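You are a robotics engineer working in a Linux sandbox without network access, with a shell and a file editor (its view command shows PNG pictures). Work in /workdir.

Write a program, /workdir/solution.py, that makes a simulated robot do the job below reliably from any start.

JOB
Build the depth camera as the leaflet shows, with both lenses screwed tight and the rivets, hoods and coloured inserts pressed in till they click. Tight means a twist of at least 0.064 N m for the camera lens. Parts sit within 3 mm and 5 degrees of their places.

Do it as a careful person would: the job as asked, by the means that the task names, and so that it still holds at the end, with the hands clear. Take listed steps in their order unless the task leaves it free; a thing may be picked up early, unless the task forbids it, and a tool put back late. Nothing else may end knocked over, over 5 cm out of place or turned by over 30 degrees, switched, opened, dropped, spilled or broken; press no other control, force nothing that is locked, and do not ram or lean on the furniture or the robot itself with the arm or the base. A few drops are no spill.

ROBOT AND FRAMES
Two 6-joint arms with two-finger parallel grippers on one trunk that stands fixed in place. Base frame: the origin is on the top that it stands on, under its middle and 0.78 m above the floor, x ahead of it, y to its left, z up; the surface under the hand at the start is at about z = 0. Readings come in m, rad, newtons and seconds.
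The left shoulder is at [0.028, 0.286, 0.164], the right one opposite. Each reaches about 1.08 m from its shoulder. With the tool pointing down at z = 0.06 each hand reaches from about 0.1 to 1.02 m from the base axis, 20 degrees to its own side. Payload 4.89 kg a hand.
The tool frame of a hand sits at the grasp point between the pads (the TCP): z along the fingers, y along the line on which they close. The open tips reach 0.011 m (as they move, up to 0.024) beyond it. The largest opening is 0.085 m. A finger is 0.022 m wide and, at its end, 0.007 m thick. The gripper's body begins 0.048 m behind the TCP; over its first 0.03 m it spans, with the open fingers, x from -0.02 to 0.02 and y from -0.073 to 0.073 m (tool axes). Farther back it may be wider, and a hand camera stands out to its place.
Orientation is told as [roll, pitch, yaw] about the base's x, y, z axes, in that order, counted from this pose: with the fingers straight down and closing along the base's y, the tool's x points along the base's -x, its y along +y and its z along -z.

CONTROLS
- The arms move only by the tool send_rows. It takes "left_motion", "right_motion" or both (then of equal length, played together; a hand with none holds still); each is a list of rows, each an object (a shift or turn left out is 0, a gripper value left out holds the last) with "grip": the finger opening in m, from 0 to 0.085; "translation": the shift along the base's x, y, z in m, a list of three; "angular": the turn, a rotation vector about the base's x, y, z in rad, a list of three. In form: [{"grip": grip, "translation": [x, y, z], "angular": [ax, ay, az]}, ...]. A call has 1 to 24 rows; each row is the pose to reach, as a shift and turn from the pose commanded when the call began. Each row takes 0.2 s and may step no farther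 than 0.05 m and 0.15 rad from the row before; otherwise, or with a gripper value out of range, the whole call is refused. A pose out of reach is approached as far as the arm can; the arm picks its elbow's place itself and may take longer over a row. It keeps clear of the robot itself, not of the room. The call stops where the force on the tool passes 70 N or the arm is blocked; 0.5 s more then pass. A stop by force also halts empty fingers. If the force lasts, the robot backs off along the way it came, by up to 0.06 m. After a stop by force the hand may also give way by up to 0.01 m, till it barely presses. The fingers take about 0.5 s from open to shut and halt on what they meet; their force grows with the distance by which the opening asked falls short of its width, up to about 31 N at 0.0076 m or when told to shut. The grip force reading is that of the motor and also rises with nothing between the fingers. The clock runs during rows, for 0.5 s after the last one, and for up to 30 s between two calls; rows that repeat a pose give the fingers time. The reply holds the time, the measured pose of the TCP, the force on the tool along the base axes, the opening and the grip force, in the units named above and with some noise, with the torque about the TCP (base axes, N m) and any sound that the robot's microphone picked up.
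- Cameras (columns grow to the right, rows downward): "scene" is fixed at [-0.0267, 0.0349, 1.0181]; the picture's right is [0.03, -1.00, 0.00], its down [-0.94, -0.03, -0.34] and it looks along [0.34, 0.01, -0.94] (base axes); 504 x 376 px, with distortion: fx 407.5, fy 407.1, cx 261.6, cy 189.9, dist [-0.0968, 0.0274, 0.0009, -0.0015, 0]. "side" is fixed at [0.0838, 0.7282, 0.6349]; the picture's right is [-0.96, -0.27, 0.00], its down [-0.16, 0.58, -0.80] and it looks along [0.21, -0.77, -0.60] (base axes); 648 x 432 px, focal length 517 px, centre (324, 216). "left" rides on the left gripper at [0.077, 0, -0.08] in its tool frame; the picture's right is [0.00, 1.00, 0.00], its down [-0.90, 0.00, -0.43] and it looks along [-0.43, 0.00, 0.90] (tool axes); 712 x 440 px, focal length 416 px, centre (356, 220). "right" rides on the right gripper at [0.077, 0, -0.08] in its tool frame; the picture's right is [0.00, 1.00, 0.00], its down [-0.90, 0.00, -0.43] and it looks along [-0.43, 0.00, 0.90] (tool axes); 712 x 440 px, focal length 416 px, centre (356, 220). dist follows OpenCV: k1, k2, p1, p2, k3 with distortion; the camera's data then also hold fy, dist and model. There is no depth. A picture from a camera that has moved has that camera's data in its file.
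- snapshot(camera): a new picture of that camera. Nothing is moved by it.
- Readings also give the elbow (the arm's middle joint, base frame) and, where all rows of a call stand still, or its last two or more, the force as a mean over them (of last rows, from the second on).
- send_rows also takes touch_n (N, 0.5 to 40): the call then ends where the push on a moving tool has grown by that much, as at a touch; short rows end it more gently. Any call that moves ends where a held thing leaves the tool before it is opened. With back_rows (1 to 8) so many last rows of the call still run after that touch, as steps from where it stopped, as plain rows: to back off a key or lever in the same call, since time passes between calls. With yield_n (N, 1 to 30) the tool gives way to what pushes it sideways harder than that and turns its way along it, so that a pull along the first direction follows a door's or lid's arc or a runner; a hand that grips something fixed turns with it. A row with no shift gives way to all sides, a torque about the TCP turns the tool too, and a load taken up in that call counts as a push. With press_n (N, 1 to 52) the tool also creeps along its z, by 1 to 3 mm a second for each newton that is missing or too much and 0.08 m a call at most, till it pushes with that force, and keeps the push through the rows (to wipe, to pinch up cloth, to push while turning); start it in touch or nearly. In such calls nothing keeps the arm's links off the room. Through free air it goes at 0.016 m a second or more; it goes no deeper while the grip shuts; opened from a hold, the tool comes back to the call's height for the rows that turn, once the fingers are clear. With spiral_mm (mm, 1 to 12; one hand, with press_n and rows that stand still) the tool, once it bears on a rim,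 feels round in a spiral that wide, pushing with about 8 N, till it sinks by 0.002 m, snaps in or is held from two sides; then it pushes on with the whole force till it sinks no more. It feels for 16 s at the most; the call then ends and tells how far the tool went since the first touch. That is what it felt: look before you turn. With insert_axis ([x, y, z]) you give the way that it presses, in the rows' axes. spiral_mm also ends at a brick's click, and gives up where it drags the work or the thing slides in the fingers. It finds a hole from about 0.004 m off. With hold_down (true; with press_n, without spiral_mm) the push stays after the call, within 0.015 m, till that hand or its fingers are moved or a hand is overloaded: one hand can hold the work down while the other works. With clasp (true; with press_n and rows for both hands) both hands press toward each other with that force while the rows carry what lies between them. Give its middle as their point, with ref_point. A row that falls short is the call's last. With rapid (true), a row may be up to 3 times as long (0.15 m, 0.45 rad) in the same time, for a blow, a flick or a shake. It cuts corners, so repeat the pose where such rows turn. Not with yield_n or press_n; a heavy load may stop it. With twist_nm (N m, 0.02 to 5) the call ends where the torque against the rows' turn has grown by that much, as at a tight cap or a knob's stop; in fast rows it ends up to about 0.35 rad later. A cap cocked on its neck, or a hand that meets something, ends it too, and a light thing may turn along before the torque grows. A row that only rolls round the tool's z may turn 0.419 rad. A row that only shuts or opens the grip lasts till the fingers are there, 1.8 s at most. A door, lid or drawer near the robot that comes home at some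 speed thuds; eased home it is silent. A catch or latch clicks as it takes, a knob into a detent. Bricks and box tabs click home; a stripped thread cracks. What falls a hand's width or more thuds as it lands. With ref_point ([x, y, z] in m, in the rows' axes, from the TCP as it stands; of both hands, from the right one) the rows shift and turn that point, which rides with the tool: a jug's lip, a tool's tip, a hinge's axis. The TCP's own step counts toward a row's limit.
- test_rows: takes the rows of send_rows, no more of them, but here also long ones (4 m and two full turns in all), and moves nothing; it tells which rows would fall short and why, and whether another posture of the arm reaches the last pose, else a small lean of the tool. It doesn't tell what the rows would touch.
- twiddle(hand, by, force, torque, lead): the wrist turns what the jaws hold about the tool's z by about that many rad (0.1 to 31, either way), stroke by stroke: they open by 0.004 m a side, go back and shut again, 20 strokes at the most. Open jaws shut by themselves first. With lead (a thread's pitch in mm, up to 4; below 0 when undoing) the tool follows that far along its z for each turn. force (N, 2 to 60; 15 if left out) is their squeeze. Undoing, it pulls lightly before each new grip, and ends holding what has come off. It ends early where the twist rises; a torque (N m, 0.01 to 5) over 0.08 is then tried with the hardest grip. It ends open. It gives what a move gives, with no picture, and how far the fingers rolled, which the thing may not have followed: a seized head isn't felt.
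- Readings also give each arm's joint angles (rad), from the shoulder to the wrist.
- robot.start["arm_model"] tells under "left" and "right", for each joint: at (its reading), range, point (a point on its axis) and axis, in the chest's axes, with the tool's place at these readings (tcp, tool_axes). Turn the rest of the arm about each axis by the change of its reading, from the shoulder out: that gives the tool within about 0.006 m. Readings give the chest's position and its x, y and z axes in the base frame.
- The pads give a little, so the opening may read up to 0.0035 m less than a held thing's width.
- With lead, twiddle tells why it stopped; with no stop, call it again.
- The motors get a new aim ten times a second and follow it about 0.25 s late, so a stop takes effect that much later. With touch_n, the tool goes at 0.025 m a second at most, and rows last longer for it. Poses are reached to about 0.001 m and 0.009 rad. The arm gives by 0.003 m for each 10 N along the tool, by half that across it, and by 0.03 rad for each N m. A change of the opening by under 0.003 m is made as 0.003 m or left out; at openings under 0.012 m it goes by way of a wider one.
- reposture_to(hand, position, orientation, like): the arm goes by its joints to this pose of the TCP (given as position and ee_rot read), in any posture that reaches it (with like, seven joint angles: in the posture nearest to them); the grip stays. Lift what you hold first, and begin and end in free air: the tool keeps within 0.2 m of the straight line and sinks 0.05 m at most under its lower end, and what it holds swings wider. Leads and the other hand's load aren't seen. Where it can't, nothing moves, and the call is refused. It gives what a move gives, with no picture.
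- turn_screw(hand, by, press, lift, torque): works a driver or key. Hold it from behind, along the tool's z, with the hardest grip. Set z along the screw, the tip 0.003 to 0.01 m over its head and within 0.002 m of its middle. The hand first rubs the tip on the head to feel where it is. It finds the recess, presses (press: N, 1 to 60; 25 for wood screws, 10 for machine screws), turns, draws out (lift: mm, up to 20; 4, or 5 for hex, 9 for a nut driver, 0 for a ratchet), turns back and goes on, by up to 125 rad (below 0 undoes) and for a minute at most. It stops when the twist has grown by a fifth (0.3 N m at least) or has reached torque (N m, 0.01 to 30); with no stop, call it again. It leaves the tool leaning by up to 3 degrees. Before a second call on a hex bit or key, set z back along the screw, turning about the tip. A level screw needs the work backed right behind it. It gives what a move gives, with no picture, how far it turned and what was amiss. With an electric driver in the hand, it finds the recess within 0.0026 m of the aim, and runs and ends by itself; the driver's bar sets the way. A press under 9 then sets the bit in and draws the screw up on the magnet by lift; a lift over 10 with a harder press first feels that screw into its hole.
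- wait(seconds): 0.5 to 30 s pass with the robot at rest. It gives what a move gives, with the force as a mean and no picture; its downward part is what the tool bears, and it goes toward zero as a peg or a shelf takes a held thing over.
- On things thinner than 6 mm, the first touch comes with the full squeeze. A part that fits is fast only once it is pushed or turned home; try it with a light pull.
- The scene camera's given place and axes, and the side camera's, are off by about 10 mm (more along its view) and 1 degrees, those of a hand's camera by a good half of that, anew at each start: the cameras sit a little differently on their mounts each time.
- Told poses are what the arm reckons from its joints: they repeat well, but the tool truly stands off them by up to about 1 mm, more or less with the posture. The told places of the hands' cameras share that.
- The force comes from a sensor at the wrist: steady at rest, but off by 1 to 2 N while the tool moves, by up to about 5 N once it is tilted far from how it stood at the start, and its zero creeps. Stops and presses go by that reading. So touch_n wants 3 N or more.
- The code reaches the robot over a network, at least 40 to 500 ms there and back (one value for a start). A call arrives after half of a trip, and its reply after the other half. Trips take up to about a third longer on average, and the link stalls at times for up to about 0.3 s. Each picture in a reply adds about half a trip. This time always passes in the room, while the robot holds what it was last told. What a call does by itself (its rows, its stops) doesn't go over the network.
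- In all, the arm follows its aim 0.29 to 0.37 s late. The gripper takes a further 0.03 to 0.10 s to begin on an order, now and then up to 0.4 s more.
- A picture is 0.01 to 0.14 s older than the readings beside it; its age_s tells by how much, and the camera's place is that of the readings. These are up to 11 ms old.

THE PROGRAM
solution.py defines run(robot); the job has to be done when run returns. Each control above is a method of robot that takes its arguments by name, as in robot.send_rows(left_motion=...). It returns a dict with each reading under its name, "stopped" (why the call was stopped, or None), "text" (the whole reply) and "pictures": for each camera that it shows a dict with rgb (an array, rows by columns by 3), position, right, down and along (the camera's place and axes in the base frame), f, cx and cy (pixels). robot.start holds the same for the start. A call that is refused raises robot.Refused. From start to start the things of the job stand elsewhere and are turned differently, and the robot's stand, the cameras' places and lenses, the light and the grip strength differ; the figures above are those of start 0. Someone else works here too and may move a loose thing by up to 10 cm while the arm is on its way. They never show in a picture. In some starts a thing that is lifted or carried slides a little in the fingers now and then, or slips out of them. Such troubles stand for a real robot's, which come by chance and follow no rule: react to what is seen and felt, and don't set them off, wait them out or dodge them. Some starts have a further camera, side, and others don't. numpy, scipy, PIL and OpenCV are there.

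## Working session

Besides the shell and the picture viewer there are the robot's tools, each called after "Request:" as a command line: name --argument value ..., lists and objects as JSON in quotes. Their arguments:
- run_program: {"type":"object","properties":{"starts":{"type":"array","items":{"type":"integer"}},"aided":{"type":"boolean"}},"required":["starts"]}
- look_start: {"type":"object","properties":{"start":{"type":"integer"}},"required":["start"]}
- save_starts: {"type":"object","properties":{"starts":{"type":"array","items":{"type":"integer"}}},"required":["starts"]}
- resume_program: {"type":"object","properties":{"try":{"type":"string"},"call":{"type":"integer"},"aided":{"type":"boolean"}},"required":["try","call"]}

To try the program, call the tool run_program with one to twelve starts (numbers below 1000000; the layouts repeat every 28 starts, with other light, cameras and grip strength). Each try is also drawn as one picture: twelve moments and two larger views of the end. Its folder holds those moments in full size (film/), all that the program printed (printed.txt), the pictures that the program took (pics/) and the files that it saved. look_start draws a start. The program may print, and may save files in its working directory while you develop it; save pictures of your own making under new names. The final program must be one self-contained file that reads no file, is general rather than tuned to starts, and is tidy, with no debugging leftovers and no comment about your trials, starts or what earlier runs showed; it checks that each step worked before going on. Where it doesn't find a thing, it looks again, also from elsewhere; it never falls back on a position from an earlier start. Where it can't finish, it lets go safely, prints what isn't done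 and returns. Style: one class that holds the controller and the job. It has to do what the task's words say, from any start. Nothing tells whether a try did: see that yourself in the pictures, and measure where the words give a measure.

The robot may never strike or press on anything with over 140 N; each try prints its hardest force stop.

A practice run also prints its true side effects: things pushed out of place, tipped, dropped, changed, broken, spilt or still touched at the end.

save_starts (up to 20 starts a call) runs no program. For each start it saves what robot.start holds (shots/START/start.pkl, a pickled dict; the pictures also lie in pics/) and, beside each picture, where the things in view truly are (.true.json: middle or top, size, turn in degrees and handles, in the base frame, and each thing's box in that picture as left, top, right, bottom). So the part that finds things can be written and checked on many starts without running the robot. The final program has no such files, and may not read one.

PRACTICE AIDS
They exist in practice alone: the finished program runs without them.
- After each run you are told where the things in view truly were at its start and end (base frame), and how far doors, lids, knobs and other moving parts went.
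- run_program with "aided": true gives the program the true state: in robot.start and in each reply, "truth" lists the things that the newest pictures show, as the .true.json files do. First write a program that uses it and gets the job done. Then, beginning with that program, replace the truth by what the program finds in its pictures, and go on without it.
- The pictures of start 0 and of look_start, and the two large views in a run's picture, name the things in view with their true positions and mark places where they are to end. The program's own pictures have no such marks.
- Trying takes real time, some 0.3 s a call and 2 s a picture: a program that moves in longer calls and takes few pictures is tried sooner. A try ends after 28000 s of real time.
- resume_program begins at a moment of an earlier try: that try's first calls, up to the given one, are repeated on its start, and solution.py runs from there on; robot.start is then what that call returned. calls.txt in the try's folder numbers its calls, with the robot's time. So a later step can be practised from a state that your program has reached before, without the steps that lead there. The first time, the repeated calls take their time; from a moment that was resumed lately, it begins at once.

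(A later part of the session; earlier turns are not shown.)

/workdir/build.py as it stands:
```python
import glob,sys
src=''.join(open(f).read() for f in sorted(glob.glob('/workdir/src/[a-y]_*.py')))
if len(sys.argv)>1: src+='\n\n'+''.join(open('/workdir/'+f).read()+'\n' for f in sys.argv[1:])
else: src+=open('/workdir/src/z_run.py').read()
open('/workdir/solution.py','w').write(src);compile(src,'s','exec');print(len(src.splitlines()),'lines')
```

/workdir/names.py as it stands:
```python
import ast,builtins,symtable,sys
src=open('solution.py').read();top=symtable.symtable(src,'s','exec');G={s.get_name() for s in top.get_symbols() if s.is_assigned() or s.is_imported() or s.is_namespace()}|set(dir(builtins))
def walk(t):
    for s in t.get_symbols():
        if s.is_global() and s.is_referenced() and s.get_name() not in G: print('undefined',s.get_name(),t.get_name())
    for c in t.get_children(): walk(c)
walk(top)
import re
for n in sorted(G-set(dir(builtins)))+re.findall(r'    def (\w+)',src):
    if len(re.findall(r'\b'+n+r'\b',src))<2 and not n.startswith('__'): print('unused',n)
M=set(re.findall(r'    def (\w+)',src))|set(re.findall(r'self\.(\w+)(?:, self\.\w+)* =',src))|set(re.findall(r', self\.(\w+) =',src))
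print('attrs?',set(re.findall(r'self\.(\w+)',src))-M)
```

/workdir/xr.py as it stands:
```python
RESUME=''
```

```bash
cd /workdir && cat mk.sh && ls src runs | tail -40 && wc -l src/*.py && ./mk.sh && python names.py
```

```text
#!/bin/bash
# mk.sh [state file under runs/] [hook file]
echo "RESUME='$1'" > xr.py; python build.py xbase.py xr.py $2
028_start1
028_start2
028_start3
028_start4
029_start1
029_start2
029_start3
029_start4
030_start1
030_start3
031_start1
031_start2
031_start3
031_start5
032_start1
033_start1
034_start1
035_start0
035_start11
035_start13
035_start5
035_start6
035_start9
036_start0
036_start10
036_start16
036_start17
036_start18
036_start20
036_start7
036_start8

src:
a_geometry.py
b_arm.py
c_vision.py
d_parts.py
e_find.py
m_class.py
z_run.py
   166 src/a_geometry.py
   140 src/b_arm.py
   232 src/c_vision.py
   154 src/d_parts.py
   241 src/e_find.py
   944 src/m_class.py
     4 src/z_run.py
  1881 total
1993 lines
undefined hook run
unused persistent_id
unused persistent_load
attrs? set()
```

```bash
cd /workdir && cat src/m_class.py | sed -n 1,420p
```

```text
# ---------------------------------------------------------------- the controller and the job

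class Setback(Exception):
    """A move or a step that did not come off."""


def other(hand):
    return HANDS[1 - HANDS.index(hand)]


class CameraBuilder:
    def __init__(self, robot):
        self.robot = robot
        self.reading = robot.start
        self.aim = {hand: self.tool(hand) for hand in HANDS}        # the pose last commanded
        self.mount = {hand: CAMERA_MOUNT for hand in HANDS}         # the camera's pose in the tool's axes
        self.cast = {hand: np.zeros(3) for hand in HANDS}           # the camera's colour cast
        self.held = {hand: None for hand in HANDS}
        self.clicks = 0
        self.parts = [Record(model=model, at=None, lost=True, flat=True, seat=None, ready=False, searches=0) for model, _, _ in STEPS]
        self.seats = [Record(model=model, at=pose((x * MM, 0, z * MM)), part=None, done=False) for model, x, z in STEPS]
        self.mat = None
        self.floors = joined([])                                    # fixed things on which parts may lie
        self.leaflet = joined([])
        self.keep_out = joined([])
        self.random = np.random.default_rng(0)

    # ------------------------------------------------------------ state

    def tool(self, hand):
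        turn = Rotation.from_euler("xyz", self.reading[hand + "_ee_rot"]).as_rotvec()
        return pose(self.reading[hand + "_position"], turn) @ POINTING_DOWN

    def joints(self, hand):
        return np.delete(self.reading[hand + "_joint angles"], 2)

    def opening(self, hand):
        return float(np.clip(self.reading[hand + "_gripper_width"], 0, 0.085))

    def force(self, hand):
        return np.array(self.reading[hand + "_force"])

    def standing(self):
        """The parts that are in the assembly, or on the table at known places."""
        return [part for part in self.parts if (part.seat or not part.lost) and part not in self.held.values()]

    def things(self, *but):
        return joined([solids(part.model.pieces, part.at) for part in self.standing() if part not in but])

    def obstacles(self, *but):
        return joined([self.floors, self.leaflet, self.keep_out, self.things(*but)])

    def supports(self, model):
        """The solids on which a part of this kind may lie."""
        small = [part for part in self.parts if model in LONG_PARTS or part.model in SMALL_PARTS]
        return joined([self.floors, self.things(*small)])

    def assembly(self):
        return [part for part in self.parts if part.seat]

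    def host(self, model=None):
        """The long part of the assembly that takes a part of this kind, or else the one that is uppermost."""
        long = [part for part in self.assembly() if part.model in LONG_PARTS and part.model is not model]
        return long[0] if model in LONG_PARTS else long[-1]

    def place_of(self, seat):
        host = self.host(seat.model)
        return host.at @ inverse(host.seat.at) @ seat.at

    def move_assembly(self, host, at):
        change = at @ inverse(host.at)
        for part in self.assembly():
            part.at, part.lost = change @ part.at, False

    def hand_balls(self, hand, opening=None):
        """Balls that fill out the gripper and what it holds."""
        balls = gripper_balls(self.opening(hand) if opening is None else opening)
        part = self.held[hand]
        if part is None:
            return balls
        points = apply(part.in_hand, part.model.points[::len(part.model.points) // 60 + 1])
        return np.vstack([balls, np.column_stack([points, np.zeros(len(points))])])

    def room(self, hand, joints, balls, bodies, other_joints=None):
        """For each posture: the gap to the solids and the table; negative where the robot is in its own way."""
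        joints = np.reshape(joints, (-1, 6))
        gaps = np.full(len(joints), -1.0)
        valid = np.flatnonzero(((joints > JOINT_LOW) & (joints < JOINT_HIGH)).all(1))
        if not len(valid):
            return gaps
        centres, radii, links = arm_balls(hand, joints[valid], balls)
        other_joints = self.joints(other(hand)) if other_joints is None else other_joints
        other_centres, other_radii, other_links = arm_balls(other(hand), other_joints, self.hand_balls(other(hand)))
        far, near, moving = links >= 6, links <= 2, links > 1
        arm, other_arm = radii > 0.02, other_radii > 0.02
        own = np.minimum.reduce([
            ball_gaps(centres[:, far], radii[far], centres[:, near], radii[near]) - 0.028,
            ball_gaps(centres[:, arm], radii[arm], other_centres[0], other_radii) - 0.028,
            ball_gaps(centres, radii, other_centres[0, other_arm], other_radii[other_arm]) - 0.028])
        centres, radii = centres[:, moving], radii[moving]
        flat = centres.reshape(-1, 3)
        low = np.flatnonzero(centres[..., 2] - radii < 0.33)
        each = np.minimum(centres[..., 2], SIDE_ROOM - np.abs(centres[..., 1])) - radii
        if self.mat is not None:
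            aside, ahead, _ = np.moveaxis(apply(inverse(self.mat), centres), 2, 0)
            over_table = np.minimum(TABLE_ROOM[1] - ahead, np.maximum(TABLE_ROOM[0] - np.abs(aside), -ahead))
            each = np.minimum(each, over_table - radii)
        if len(low) and len(bodies):
            each.flat[low] = np.minimum(each.flat[low], distances(bodies, flat[low]).min(1) - radii[low % len(radii)])
        trunk = (distances(TRUNK, flat).min(1).reshape(each.shape) - radii).min(1) - 0.008
        gaps[valid] = np.where(np.minimum(own, trunk) > 0, each.min(1), -1.0)
        return gaps

    # ------------------------------------------------------------ moves

    def command(self, hand, rows, **options):
        """Sends one call of rows; tells why it stopped, or None."""
        try:
            self.reading = self.robot.send_rows(**{hand + "_motion": rows}, **options)
        except self.robot.Refused as refusal:
            raise Setback("a move was refused: %s" % refusal) from refusal
        self.clicks += bool(re.search("snap|click", str(self.reading.get("heard"))))
        stopped = self.reading["stopped"] or ("out of reach" if "out of reach" in self.reading["text"] else None)
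        if stopped or "press_n" in options:
            self.aim[hand] = self.tool(hand)
        if self.held[hand] and "left the tool" in str(stopped):
            self.lose(hand)
        return stopped

    def send(self, hand, poses, grip=None, **options):
        """Takes the tool through these poses; tells why it stopped on the way, or None."""
        poses = list(poses)
        while poses:
            start, rows = self.aim[hand], []
            while poses and len(rows) < 24 and (not rows or np.linalg.norm(rows[-1]["angular"]) < 2.5):
                at = poses.pop(0)
                rows.append({"translation": (at[:3, 3] - start[:3, 3]).tolist(), "angular": turn_between(start, at).tolist()})
                if grip is not None:
                    rows[-1]["grip"] = float(np.clip(grip, 0, 0.085))
            stopped = self.command(hand, rows, **options)
            if stopped:
                return stopped
            if "press_n" not in options:
                self.aim[hand] = at
        return None

    def grip(self, hand, opening):
        self.command(hand, [{"grip": float(np.clip(opening, 0, 0.085))}])

    def glide(self, hand, target, step=0.02, **options):
        return self.send(hand, straight(self.aim[hand], target, step) + [target], **options)

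    def nudge(self, hand, shift, step=0.02, **options):
        return self.glide(hand, shifted(self.aim[hand], shift), step, **options)

    def back_off(self, hand, shift, step=0.012):
        """Leaves a contact. In free air the tool stands where it is commanded to, whatever pressed on it before."""
        self.nudge(hand, shift, step)
        self.aim[hand] = self.tool(hand)

    def settle(self, hand, target, tip, axis=UP, tolerance=0.00025):
        """Brings a point that rides with the tool onto the line along an axis through its place at the target.

        The arm leaves out steps of under half a millimetre, so it steps aside and comes back.
        """
        for attempt in range(8):
            error = apply(target, tip) - apply(self.tool(hand), tip)
            error -= (error @ axis) * axis
            twist = turn_between(self.tool(hand), target)
            if np.linalg.norm(error) < tolerance * (1 + attempt / 8) and np.linalg.norm(twist) < 0.004 * (1 + attempt / 4):
                return
            gain = 1 if np.linalg.norm(error) > MM else 0.5
            aim = shifted(turned(self.aim[hand], apply(self.aim[hand], tip), 0.7 * twist), gain * error)
            aside = shifted(aim, 0.002 * np.sign(error) * (np.abs(error) > tolerance / 2))
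            self.send(hand, [aside, aside, aim])

    def lower(self, hand, depth, force=4):
        """Lowers the tool by this much at most, till it touches with this force."""
        unloaded = self.force(hand)
        self.nudge(hand, -depth * UP, 0.0015, touch_n=force)
        self.ease(hand, unloaded)

    def ease(self, hand, unloaded):
        """Takes most of the push off the tool."""
        push = self.force(hand) - unloaded
        if np.linalg.norm(push) > 4:
            self.nudge(hand, 0.8 * push * GIVE)

    def route(self, hand, target, margin=0.025):
        """Tool poses that lead to the target clear of everything, or None."""
        start, balls, bodies = self.aim[hand], self.hand_balls(hand), self.obstacles()
        first, last = self.joints(hand), joints_for(hand, target)[0]
        at_ends = self.room(hand, [first, last], balls, bodies)
        if at_ends[1] < 0:
            return None

        def clear(poses):
            joints = np.vstack([first, joints_for(hand, poses)])
            if np.isnan(joints).any() or np.abs(np.diff(joints, axis=0)).max() > 0.5:
                return False
            joints = (joints[:-1, None] + np.array([1, 2, 3])[:, None] / 3 * np.diff(joints, axis=0)[:, None]).reshape(-1, 6)
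            places = arm_links(hand, joints)[0][:, :3, 3]
            away = np.linalg.norm(places[:, None] - [start[:3, 3], target[:3, 3]], axis=2)
            wanted = np.minimum(margin, (np.maximum(at_ends, -0.004) - 0.002 + 0.2 * away).min(1))
            gaps = self.room(hand, joints, balls, bodies)
            return ((gaps > wanted) | ((at_ends[0] == -1) & (away[:, 0] < 0.05))).all()

        def ways():
            if np.linalg.norm(target[:3, 3] - start[:3, 3]) < 0.15 and np.abs(last - first).max() < 1:
                yield straight(start, target, 0.03)
            yield sweep(hand, first, last)
            for rises in sorted(itertools.product((0, 0.04, 0.09, 0.16, 0.28), repeat=2), key=sum)[1:]:
                up, over = shifted(start, rises[0] * UP), shifted(target, rises[1] * UP)
                ends = joints_for(hand, [up, over])
                if not np.isnan(ends).any():
                    yield straight(start, up) + [up] + sweep(hand, *ends) + [over] + straight(over, target)
            vias = (first + last) / 2 + np.random.default_rng(0).normal(0, 1, (400, 6)) * [0.5, 0.4, 0.5, 0.5, 0.3, 0.6]
            vias = vias[self.room(hand, vias, balls, bodies) > 2 * margin]
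            for via in sorted(vias, key=lambda via: np.linalg.norm(via - first) + np.linalg.norm(via - last))[:40]:
                for rise in (0.0, 0.07):
                    up, over = shifted(start, rise * UP), shifted(target, rise * UP)
                    ends = joints_for(hand, [up, over])
                    if not np.isnan(ends).any():
                        there = sweep(hand, ends[0], via)
                        yield straight(start, up) + there + there[-1:] + sweep(hand, via, ends[1]) + straight(over, target)

        return next((poses for poses in ways() if clear(poses)), None)

    def travel(self, hand, target, grip=None):
        poses = self.route(hand, target)
        if poses is None:
            raise Setback("no clear way for the %s hand" % hand)
        stopped = self.send(hand, poses + [target] * 2, grip)
        self.check_grip(hand)
        if stopped:
            raise Setback("the %s hand stopped on its way: %s" % (hand, stopped))

    def withdraw(self, hand):
        """Draws a hand back toward the robot, just above the height of the leaflet."""
        x, _, z = self.aim[hand][:3, 3]
        self.nudge(hand, max(0, LEAFLET_TOP + 0.032 - z) * UP)
        self.nudge(hand, [min(0, 0.33 - x), 0, 0], 0.035)

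    def park(self, hand, swing=PARKED[0]):
        posture = np.array([swing, *PARKED[1:]])
        if np.abs(self.joints(hand) - posture).max() > 0.1:
            self.travel(hand, arm_links(hand, posture)[0][0])

    # ------------------------------------------------------------ looking

    def look(self, hand):
        view = make_view(self.robot.snapshot(camera=hand)["pictures"][hand], hand, self.tool(hand), self.mount[hand])
        view.cast, view.mat = self.cast[hand], self.mat
        view.blockers = joined([TRUNK, self.leaflet] + [arm_solids(one, self.joints(one), self.opening(one)) for one in HANDS])
        return view

    def look_past(self, hand):
        """A view in which what the hands hold counts as being in the way."""
        return behind(self.look(hand), joined([solids(part.model.pieces, self.tool(one) @ part.in_hand)
                                               for one, part in self.held.items() if part]))

    def look_from(self, hand, choices, look=None):
        """A view from the first tool pose of each choice that the hand can take."""
        views = []
        for tools in choices:
            gaps = self.room(hand, joints_for(hand, tools), self.hand_balls(hand), self.obstacles())
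            way = next(filter(None, (self.route(hand, tool) for tool, gap in zip(tools, gaps) if gap > 0.015)), None)
            if way:
                self.send(hand, way + way[-1:] * 2)
                views.append((look or self.look_past)(hand))
                self.check_grip(hand)
        return views

    def vantages(self, hand, spots, far, count=250):
        """Free tool poses from which the camera looks at these spots: each with how well and whence it sees them."""
        picture = self.robot.start["pictures"][hand]
        field = np.array([picture["cx"], picture["cy"]]) / picture["f"] * 0.88
        tools = [aiming(tool_down(UP, self.random.uniform(-np.pi, np.pi), self.random.uniform(-0.2, 0.35)),
                        (self.random.choice(spots) + self.random.choice(spots)) / 2, far * self.random.uniform(0.9, 1.15))
                 for _ in range(count)]
        postures, bodies = joints_for(hand, tools), self.obstacles()
        gaps = self.room(hand, postures, self.hand_balls(hand), bodies, PARKED)
        screens = joined([TRUNK, arm_solids(other(hand), PARKED, 0.085), bodies[bodies[:, 2] > 0.1]])
        for k in np.flatnonzero(gaps > 0.03):
            camera = tools[k] @ CAMERA_MOUNT
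            local = apply(inverse(camera), spots)
            sight = unit(camera[:3, 3] - spots)
            seen = (np.abs(local[:, :2]) < field * local[:, 2:]).all(1)
            seen &= ~hidden(joined([screens, arm_solids(hand, postures[k], self.opening(hand))]), spots, camera[:3, 3])
            worth = np.minimum(1, far / np.linalg.norm(local, axis=1)) * np.interp(sight[:, 2], [0.45, 0.7, 0.96, 1], [0, 1, 1, 0.5])
            ease = 1 - 0.07 * abs(postures[k, 5]) - 0.8 * max(0, MIRROR[hand][1] * camera[1, 3])
            yield Record(hand=hand, tool=tools[k], joints=postures[k], sight=sight, worth=seen * worth, ease=ease)

    def scan(self, hands, spots, far, sides, most):
        """Takes pictures, this many at most, that show each of the spots from so many sides."""
        offers = [offer for hand in hands for offer in self.vantages(hand, spots, far)]
        wanted, chosen, views = np.full(len(spots), float(sides)), [], []
        while offers and len(chosen) < most:
            gains = [np.minimum(offer.worth, wanted) @ wanted * offer.ease for offer in offers]
            if max(gains) < 0.02 * len(spots):
                break
            chosen.append(offers.pop(int(np.argmax(gains))))
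            wanted = np.maximum(wanted - chosen[-1].worth, 0)
            for offer in offers:
                offer.worth = offer.worth * np.minimum(1, np.linalg.norm(offer.sight - chosen[-1].sight, axis=1) / 0.45)
        while chosen:
            costs = [np.abs(offer.joints - self.joints(offer.hand)).max() + 9 * hands.index(offer.hand) for offer in chosen]
            offer = chosen.pop(int(np.argmin(costs)))
            self.park(other(offer.hand))
            views += self.look_from(offer.hand, [[offer.tool]])
        return views

    def close_views(self, hand, tool, point, far):
        """Views of a point from both sides of a tool pose's line of sight, and along it."""
        views = self.look_from(hand, [[aiming(tool, point, far + back) @ pose((0, aside * far, 0)) for back in (0, 0.03, 0.07, 0.12)]
                                      for aside in (-0.33, 0.33, 0)])
        return views if len(views) > 1 else self.scan([hand], point[None], far + 0.06, 2, 2) + views

    def overview(self):
        """Finds the mat, the leaflet and the circuit board roughly, from high above; tells the board's pose."""
        views = []
        for swing in (0.1, -0.15, 0.3):
            for hand in HANDS:
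                self.park(hand, swing)
            views += [self.look(hand) for hand in HANDS]
            mat = find_mat(views)
            for view in views if mat is not None else ():
                grid = grid_on(mat, 0.3, 0.11, 0.01)
                tones = sample(view.tone, project(view, grid))[in_sight(view, grid) > 0.5]
                if len(tones) > 100:
                    view.cast = self.cast[view.hand] = np.median(tones - tones[:, 1:2], 0) - WOOD
            boards = oblongs(views, BOARD, Record(at=mat, half=MAT_AREA), RISER_TOP, 1) if mat is not None else []
            if boards:
                self.furnish(mat, views)
                self.floors = solids([box(900, 500, 0, 50)], mat)
                return boards[0]
        raise Setback("the mat with the circuit board is not in sight")

    def furnish(self, mat, views):
        """Notes the mat and the leaflet. The hands stay high over whatever else stands beyond the mat."""
        self.mat = mat
        self.leaflet = solids([box(424, 10, -6, 306, 0, 5)], find_leaflet(views, mat).at)
        self.keep_out = solids([box(1400, 300, 0, 66, 0, 345), box(1400, 300, 0, 110, 0, 378)], mat)

    def calibrate(self, hand, board):
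        """Finds how the hand's camera sits on its mount from views of the circuit board."""
        views = self.scan([hand], grid_on(board, 0.1, 0.025, 0.05).reshape(-1, 3), 0.24, 5, 5)
        found = mount_from_board(views, board) if len(views) > 2 else None
        if not found or found.share < 0.65:
            raise Setback("the %s camera does not make out the circuit board" % hand)
        self.mount[hand] = inverse(views[0].tool) @ views[0].camera
        return [behind(view, joined([])) for view in views], found.at

    def prepare(self):
        """Calibrates the cameras and finds all that is on the table."""
        board, views = self.overview(), []
        for hand in HANDS:
            seen, board = self.calibrate(hand, board)
            views += seen
        area = Record(at=self.mat, half=MAT_AREA)
        views += self.scan(HANDS[::-1], grid_on(shifted(self.mat, 0.015 * UP), 0.38, 0.18, 0.04).reshape(-1, 3), 0.36, 3, 9)
        mat = search(MAT, self.mat, views, grid_on(pose(), 0.02, 0.02, 0.002).reshape(-1, 3), np.linspace(-0.05, 0.05, 11)).at
        self.furnish(mat, views)
        for view in views:
            view.mat = mat
        holder = best_of(fit(HOLDER, at, nearest_views(views, at[:3, 3], 6), (6, 4, 2, 1), slack=LEVEL)
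                         for at in oblongs(views, HOLDER, area, MAT.height, 6))
        self.floors = joined([solids(MAT.pieces, mat), solids(RISERS, shifted(board, (RISER_TOP - board[2, 3]) * UP))]
                             + ([solids(HOLDER.pieces, holder.at)] if holder and holder.share > 0.55 else []))
        self.parts[1].at, self.parts[1].lost = board, False
        self.identify(views, area, toppled=False)

    def identify(self, views, area, toppled=True):
        """Finds lost parts in these views of an area."""
        for host in [part for part in self.assembly() if part.lost]:
            raised = solids([box(2000, 2000, 0, (MAT.height + host.seat.at[2, 3]) / MM)], self.mat)
            found = find_long(host.model, views, area, None, raised, False)
            if found and found.share > 0.45:
                self.move_assembly(host, found.at)
        for kinds in (LONG_PARTS, SMALL_PARTS):
            lost = [part for part in self.parts if part.lost and not part.seat and part.model in kinds]
            known = joined([self.floors[1:], self.things()])
            for found in find_parts([part.model for part in lost], views, area, known, self.supports(kinds[0]), toppled):
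                part = next(part for part in lost if part.lost and part.model is found.model)
                part.at, part.flat, part.lost = found.at, found.flat, False

    def find_on_top(self, part, views):
        """Finds a small part that lies on one of the long parts."""
        known, supports = self.things(), self.supports(part.model)
        points = np.vstack([grid_on(one.at, 0.09, 0.012, 0.0225).reshape(-1, 3) for one in self.standing() if one.model in LONG_PARTS])
        points[:, 2] = ground_under(supports, points) + part.model.size.min() / 2
        fits = filter(None, (find_small(part.model, point, views, known, supports)
                             for point in points if len(nearest_views(views, point, 3)) == 3))
        found = best_of(one for one in fits if distances(known, apply(one.at, [part.model.middle])).min() > 0.003)
        if found and found.share > 0.55 and found.merit > 3:
            part.at, part.flat, part.lost = found.at, found.flat, False

    def look_for(self, part):
        """Searches for a lost part: around the place where it last was, then all over the table.

        After a find that came to nothing, the next search starts out wider.
        """
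        areas = [(Record(at=self.mat, half=MAT_AREA), 0.33, 10), (Record(at=self.mat, half=(0.56, 0.3)), 0.38, 14)]
        if part.at is not None:
            reach = 0.12 + part.model.radius
            areas.insert(0, (Record(at=pose((*part.at[:2, 3], 0)), half=(reach, reach)), 0.3, 5))
        part.searches += 1
        for area, far, most in areas[(part.searches - 1) % len(areas):]:
            spots = grid_on(shifted(area.at, 0.015 * UP), *area.half, 0.04).reshape(-1, 3)
            hands = [hand for hand in HANDS if not self.held[hand]]
            views = self.scan(hands, spots[distances(self.leaflet, spots).min(1) > 0.01], far, 3, most)
            for loose in self.standing():
                near = nearest_views(views, apply(loose.at, loose.model.middle), 4)
                if not loose.seat and len(near) > 2:
                    loose.lost = fit(loose.model, loose.at, near, (3, 2, 1), self.things(loose)).share < 0.38
            if views:
                self.identify(views, area)
            if views and part.lost and part.model in SMALL_PARTS:
```

```bash
cd /workdir && cat src/m_class.py | sed -n 420,700p
```

```text
            if views and part.lost and part.model in SMALL_PARTS:
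                self.find_on_top(part, views)
            if not part.lost:
                return
        part.at = part.at if part.seat else None
        raise Setback("the %s is nowhere to be seen" % part.model.name)

    def inspect(self, hand, part, tool):
        """Measures a loose part from close by, along the way that a tool pose takes to it."""
        model, others, supports = part.model, self.things(part), self.supports(part.model)
        middle = apply(part.at, model.middle)
        self.park(other(hand))
        self.grip(hand, 0.085)
        views = self.close_views(hand, tool, middle, max(0.16, 2.5 * model.radius))
        if model in LONG_PARTS:
            found = either_way(model, part.at, views, others, supports)
        else:
            same = resting_fit(model, part.at, views, others, supports, (5, 3, 2, 1))
            same.merit *= 1.1 * np.clip(colour_share(same, views) / 0.7, 0.5, 1)
            found = best_of([same, find_small(model, middle, views, others, supports)])
        if found.merit < 2.5 or fit(model, found.at, views[-1:], (2, 1), others, LEVEL).share < 0.4:
            part.lost = True
            raise Setback("the %s is not where it was" % model.name)
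        part.flat, part.searches = found.flat, 0
        part.at = fit(model, found.at, views, (1.5, 1), others, NEARLY_LEVEL).at if found.flat else found.at

    def sight_assembly(self, host, views):
        """Brings the assembly's pose up to date from views of one of its long parts."""
        others = self.things(host)
        at = shifted(host.at, (MAT.height + host.seat.at[2, 3] - host.at[2, 3]) * UP)
        found = find_near(host.model, at, views, others, NEARLY_LEVEL)
        if found.share < 0.45 or fit(host.model, found.at, views[-1:], (2, 1), others, LEVEL).share < 0.35:
            host.lost = True
            raise Setback("the assembly is not where it was")
        if host.model is BACK:
            others = joined([others, solids(BACK.pieces[:2], found.at)])
            found = fit(POSTS, found.at, views, (2, 1, 1), others, (0.002, 0.002, 0.001, 0.0003, 0.0003, 0.02))
        self.move_assembly(host, found.at)
        host.searches = 0

    # ------------------------------------------------------------ choosing grips and places

    def reachable(self, hand, tools, width, opening, bodies):
        """For each tool pose: how much room the hand has to come in with this opening and close to this width."""
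        tools = np.array(tools)
        gaps = self.room(hand, joints_for(hand, tools), gripper_balls(width), bodies, PARKED)
        for depth in (0, 0.025, 0.05):
            free = np.flatnonzero(gaps > 0)
            joints = joints_for(hand, tools[free] @ pose((0, 0, -depth)))
            gaps[free] = np.minimum(gaps[free], self.room(hand, joints, gripper_balls(opening), bodies, PARKED))
        return gaps

    def effort(self, hand, tools, width, play, bodies):
        """How awkward each tool pose is for a hand; infinite where there is no room for it."""
        tools = np.array(tools)
        gaps = self.reachable(hand, tools, width, min(width + play, 0.085), bodies)
        joints = joints_for(hand, tools)
        costs = (2 * np.arccos(np.clip(-tools[:, 2, 2], -1, 1)) + 0.3 * np.abs(joints[:, 5] - joints[:, 0])
                 + 3 * np.maximum(0, 1 - gaps / 0.005) + 5 * MIRROR[hand][1] * tools[:, 1, 3])
        return np.where(gaps > 0.0008, costs, np.inf)

    def grasps(self, part, grips, hands, purpose, ignored=()):
        """The ways in which these hands can take a part with these grips, the best first."""
        grips = [grip for grip in grips if (part.at @ grip.tool)[2, 2] < -0.6 and grip.width < 0.07]
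        found, bodies = [], self.obstacles(part, *ignored)
        for hand, width, play in itertools.product(hands, {grip.width for grip in grips}, (0.014, 0.006)):
            alike = [grip for grip in grips if grip.width == width]
            tools = [part.at @ grip.tool for grip in alike]
            for grip, tool, cost in zip(alike, tools, self.effort(hand, tools, width, play, bodies)):
                cost += grip.cost + 2 * (play < 0.01) + (len(hands) == 1) * np.linalg.norm(turn_between(self.aim[hand], tool))
                if np.isfinite(cost):
                    found.append(Record(hand=hand, part=part, tool=tool, in_hand=inverse(grip.tool), width=width,
                                        opening=width + play, cost=cost, purpose=purpose))
        return sorted(found, key=lambda grasp: grasp.cost)

    def seating(self, hand, part, in_hand, width, seat):
        """The turn about its axis with which a part so held goes best into a seat, or None."""
        turns, place = turns_of(part.model), self.place_of(seat)
        tools = np.array([place @ turn @ inverse(in_hand) for turn in turns])
        bodies = self.obstacles(part, *(one for one in self.assembly() if one.model in LONG_PARTS))
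        costs = self.effort(hand, tools, width, 0.008, bodies) + 3 * np.abs(tools[:, :3, 1] @ place[:3, 0])
        return turns[np.argmin(costs)] if np.isfinite(costs.min()) else None

    def meeting(self, giver, part, in_hand, width):
        """Poses of both tools at which the other hand can take a part from the giver, and its grip; or None."""
        taker, random = other(giver), np.random.default_rng(0)
        grips = [grip for grip in grips_from_above(part.model, max(part.model.split + 1.5, part.model.tips)) if grip.cost == 0]
        fingers = gripper_solids(inverse(in_hand), width)
        balls = gripper_balls(grips[0].width + 0.014)
        grips = [grip for grip in grips if (distances(fingers, apply(grip.tool, balls[:, :3])).min(1) > balls[:, 3] - MM).all()]
        count = 20000
        places = np.tile(np.eye(4), (count, 1, 1))
        places[:, :3, :3] = Rotation.random(count, random_state=random).as_matrix()
        places[:, :3, 3] = self.mat[:3, 3] * [1, 0.5, 0] + random.uniform([-0.02, -0.15, 0.12], [0.15, 0.15, 0.3], (count, 3))
        picks = random.integers(len(grips), size=count)
        tools = places @ inverse(in_hand), places @ np.array([grip.tool for grip in grips])[picks]
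        joints = joints_for(giver, tools[0]), joints_for(taker, tools[1])
        costs = sum(0.4 * np.abs(one[:, 5]) + np.square(one[:, 4] - np.pi / 2) + 2 * np.square(1 + tool[:, 2, 2])
                    for one, tool in zip(joints, tools))
        costs += 8 * places[:, 2, 3] + 2 * np.abs((tools[0][:, :3, 1] * tools[1][:, :3, 1]).sum(1))
        bodies = self.obstacles(part)
        for k in np.argsort(costs)[:150]:
            way = joints_for(taker, [tools[1][k] @ pose((0, 0, -back)) for back in (0, 0.04, 0.08)])
            out = joints_for(giver, [tools[0][k] @ pose((0, 0, -back)) for back in (0, 0.05)])
            if (self.room(taker, way, balls, bodies, joints[0][k]).min() > 0.025
                    and self.room(giver, out, gripper_balls(width + 0.02), bodies, joints[1][k]).min() > 0.025):
                return tools[0][k], tools[1][k], grips[picks[k]]
        return None

    def to_move(self, part, hands, ignored=()):
        """The best grasp that serves to carry a part elsewhere, or None."""
        return next(iter(self.grasps(part, grips_to_move(part.model, part.at), hands, "move", ignored)), None)

    def plan(self, part, seat, hands=HANDS):
        """The next grasp that brings a part nearer to its seat; its purpose is "seat", "hand over" or "move"."""
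        model, upright, best = part.model, part.at[2, 2] > 0.8, None
        if upright and (part.flat or model in LONG_PARTS):
            best = next((grasp for grasp in self.grasps(part, grips_from_above(model), hands, "seat")[:40] if model is BACK
                         or self.seating(grasp.hand, part, grasp.in_hand, grasp.width, seat) is not None), None)
        elif part.flat and part.at[2, 2] < 0.5 and model in SMALL_PARTS:
            best = next((grasp for grasp in self.grasps(part, grips_from_below(model), hands, "hand over")[:8]
                         if self.meeting(grasp.hand, part, grasp.in_hand, grasp.width)), None)
        return best or self.to_move(part, hands)

    def clearing(self, part):
        """A grasp on a loose neighbour that is in the way of the fingers that would take a part; or None."""
        loose = [one for one in self.standing() if one is not part and not one.seat]
        wish = self.to_move(part, HANDS, loose)
        for one in loose if wish else ():
            if self.reachable(wish.hand, [wish.tool], wish.width, wish.opening, solids(one.model.pieces, one.at))[0] < MM:
                grasp = self.to_move(one, HANDS)
                if grasp:
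                    return grasp
        return None

    def free_place(self, hand, part, rest, shunned):
        """A pose on the mat, well clear of other things, at which a hand can put down its part to rest so; or None."""
        model = part.model
        rest = shifted(rest, -apply(rest, model.middle) * [1, 1, 0])
        rest = shifted(rest, (MAT.height - apply(rest, model.points)[:, 2].min()) * UP)
        spots = grid_on(self.mat, 0.29 - model.radius, 0.09, 0.01).reshape(-1, 3) * [1, 1, 0]
        wish = self.mat[:3, 3] * [1, 0.3, 0]
        if model in LONG_PARTS:
            yaws = turn_between(rest, self.mat)[2] + np.array([0, np.pi])
        else:
            yaws, wish = np.arange(8) * np.pi / 4, (wish + self.aim[hand][:3, 3]) / 2
        awkward = 4 * np.linalg.norm((spots - wish) * [2, 1, 0], axis=1)
        keep_off = [(SHOULDER * MIRROR[one], 0.25) for one in HANDS] + ([(shunned.at[:3, 3], 0.15)] if shunned else [])
        for point, far in keep_off:
            awkward += 100 * np.maximum(0, far - np.linalg.norm((spots - point)[:, :2], axis=1))
        others = joined([self.floors[1:], self.leaflet, self.things()])
        places, costs = [], []
        for yaw in yaws:
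            at = pose(turn=yaw * UP) @ rest
            rim = apply(at, model.points[::len(model.points) // 70 + 1])
            gaps = np.array([distances(others, rim + spot).min() for spot in spots])
            cost = 200 * np.maximum(0, 0.045 - gaps) + awkward
            best = [k for k in np.argsort(cost)[:25] if gaps[k] > 0.004]
            places += [shifted(at, spots[k]) for k in best]
            costs += list(cost[best])
        if places:
            costs += 0.5 * self.effort(hand, np.array(places) @ inverse(part.in_hand), self.opening(hand), 0.012, self.obstacles()[1:])
        return places[np.argmin(costs)] if places and np.isfinite(costs.min()) else None

    # ------------------------------------------------------------ handling

    def lose(self, hand):
        part, self.held[hand] = self.held[hand], None
        part.at, part.lost = self.tool(hand) @ part.in_hand, True
        raise Setback("the %s is not in the fingers" % part.model.name)

    def check_grip(self, hand):
        """Makes sure that the fingers still stand as far apart as the held part is wide."""
        part = self.held[hand]
        if part and not -0.0038 < self.opening(hand) - part.width < 0.005:
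            self.lose(hand)

    def close_on(self, hand, part, width):
        """Shuts the fingers on a part, which they centre and square up."""
        in_hand = inverse(self.tool(hand)) @ part.at
        self.grip(hand, 0)
        closing, middle = in_hand[1, :3], apply(in_hand, part.model.middle)
        nearest = np.argmax(np.abs(closing))
        square = closing * ([1, 1, 0] if part.model.symmetry == 0 and nearest < 2 else np.eye(3)[nearest])
        in_hand = turned(in_hand, middle, np.cross(in_hand[:3, :3] @ unit(square), [0, 1, 0]))
        part.in_hand, part.width, part.tries = shifted(in_hand, (0, -middle[1], 0)), width, 0
        self.held[hand] = part
        self.check_grip(hand)

    def check_hold(self, hand, views):
        """Measures in a hand's own views how far the held part has slid down, or a long one has dipped."""
        part, fingers = self.held[hand], gripper_solids(pose(), self.opening(hand))
        views = [Record(**{**vars(view), "camera": inverse(view.tool) @ view.camera, "blockers": fingers}) for view in views]
        slides = np.arange(-0.5, 9, 0.25)[:, None] * MM * unit(-self.tool(hand)[2, :3] * [1, 0, 1])
        slid = shifted(part.in_hand, slides[np.argmax(edge_scores(part.model, part.in_hand, views, slides))])
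        if part.model in LONG_PARTS:
            slid = best_of(fit(part.model, turned(slid, np.zeros(3), (0, dip, 0)), views, (10, 6, 4, 2, 1, 1), slack=IN_PADS)
                           for dip in (0, -0.1, 0.1)).at
        part.in_hand = slid

    def take(self, grasp):
        """Closes the fingers on a part and lifts it."""
        hand, part = grasp.hand, grasp.part
        self.travel(hand, grasp.tool @ pose((0, 0, -0.045)), grasp.opening)
        if not self.glide(hand, grasp.tool @ pose((0, 0, -0.012)), 0.006, touch_n=7):
            self.glide(hand, grasp.tool, 0.003, touch_n=6)
        if np.linalg.norm(self.tool(hand)[:3, 3] - grasp.tool[:3, 3]) > 0.003:
            part.lost = True
            raise Setback("the fingers met something on their way to the " + part.model.name)
        self.close_on(hand, part, grasp.width)
        part.ready = grasp.purpose == "seat"
        self.back_off(hand, 0.04 * UP)
        self.check_grip(hand)

    def release(self, hand, play):
        part = self.held[hand]
        part.at, self.held[hand] = self.tool(hand) @ part.in_hand, None
        self.grip(hand, self.opening(hand) + play)

    def set_down(self, hand, shunned=None):
        """Puts what a hand holds on a free place of the mat."""
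        part = self.held[hand]
        rests = [righted(part.model, part.at, UP)] if part.at[2, 2] > 0.5 else []
        rests += [levelled(part.model, at) for at in (part.at, POINTING_DOWN @ part.in_hand)]
        places = (self.free_place(hand, part, rest, shunned) for rest in rests)
        place = next((place for place in places if place is not None), None)
        if place is None:
            raise Setback("no free place for the " + part.model.name)
        self.travel(hand, shifted(place, 0.02 * UP) @ inverse(part.in_hand))
        self.lower(hand, 0.025)
        self.release(hand, 0.012)
        part.at, part.flat = place, True
        self.back_off(hand, -0.05 * self.aim[hand][:3, 2])

    def drag(self, part):
        """Puts the fingertips on a part that is hemmed in, and draws it toward where there is more room."""
        model = part.model
        points = apply(part.at, model.points[::len(model.points) // 150 + 1])
        on_mat = ground_under(self.floors, points).max() > 0
        others = self.obstacles(part)[int(on_mat):]
        top = np.append(apply(part.at, model.middle)[:2], points[:, 2].max())

        def awkward(way):
            squeeze = sum(max(0, 0.003 - distances(others, points + share * way).min()) for share in (0.2, 0.6, 1))
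            return 50 * squeeze + np.linalg.norm((top + way - self.mat[:3, 3]) * [2, 1, 0]) + 0.02 * self.random.random()

        ways = sorted((far * heading(angle) for far in (0.02, 0.04) for angle in np.arange(16) * np.pi / 8), key=awkward)
        grasps = [self.to_move(Record(model=model, at=shifted(part.at, way)), HANDS, [part]) for way in ways[:16]]
        way = ways[np.argmin([awkward(way) + (0.02 * grasp.cost if grasp else 1) for way, grasp in zip(ways, grasps)])]
        tools = np.array([tool_down(top, yaw, lean) @ pose((0, 0, -tip_reach(0.004)))
                          for yaw in np.arange(12) * np.pi / 6 for lean in (0, -0.4, 0.4)])
        costs = np.array([sum(self.effort(hand, shifted(tools, shift), 0.004, 0, self.obstacles(part)) for shift in (0 * way, way))
                          for hand in HANDS])
        if np.isinf(costs.min()):
            raise Setback("the %s cannot be reached where it lies" % model.name)
        side, best = np.unravel_index(np.argmin(costs), costs.shape)
        hand = HANDS[side]
        self.park(other(hand))
        self.travel(hand, shifted(tools[best], 0.02 * UP), 0.0)
        if self.nudge(hand, -0.03 * UP, 0.0015, touch_n=3):
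            self.nudge(hand, way, 0.003, press_n=5)
        self.back_off(hand, 0.05 * UP)
        part.at, part.lost, part.searches = shifted(part.at, way), True, 0

    def hand_over(self, giver):
        """Gives a part that is held by its lower end to the other hand, which takes it from above."""
        part, taker = self.held[giver], other(giver)
        meeting = self.meeting(giver, part, part.in_hand, part.width)
        if not meeting:
            raise Setback("no place to hand over the " + part.model.name)
        offer, _, grip = meeting
        self.travel(giver, offer)
        part.at = self.tool(giver) @ part.in_hand
        self.grip(taker, grip.width + 0.024)
        ways = [[part.at @ grip.tool @ pose(shift)] for shift in ((0, -0.04, -0.07), (0, 0.04, -0.07), (-0.01, 0, -0.035))]
        views = self.look_from(taker, ways, self.look)
        found = fit(part.model, part.at, views, (10, 6, 4, 2, 1, 1), slack=(0.004, 0.004, 0.004, 0.005, 0.005, 0.005))
        if found.share < 0.35:
            raise Setback("the %s hand does not make out the %s" % (taker, part.model.name))
        target = found.at @ grip.tool
        self.glide(taker, target @ pose((0, 0, -0.018)), 0.008, grip=grip.width + 0.012)
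```

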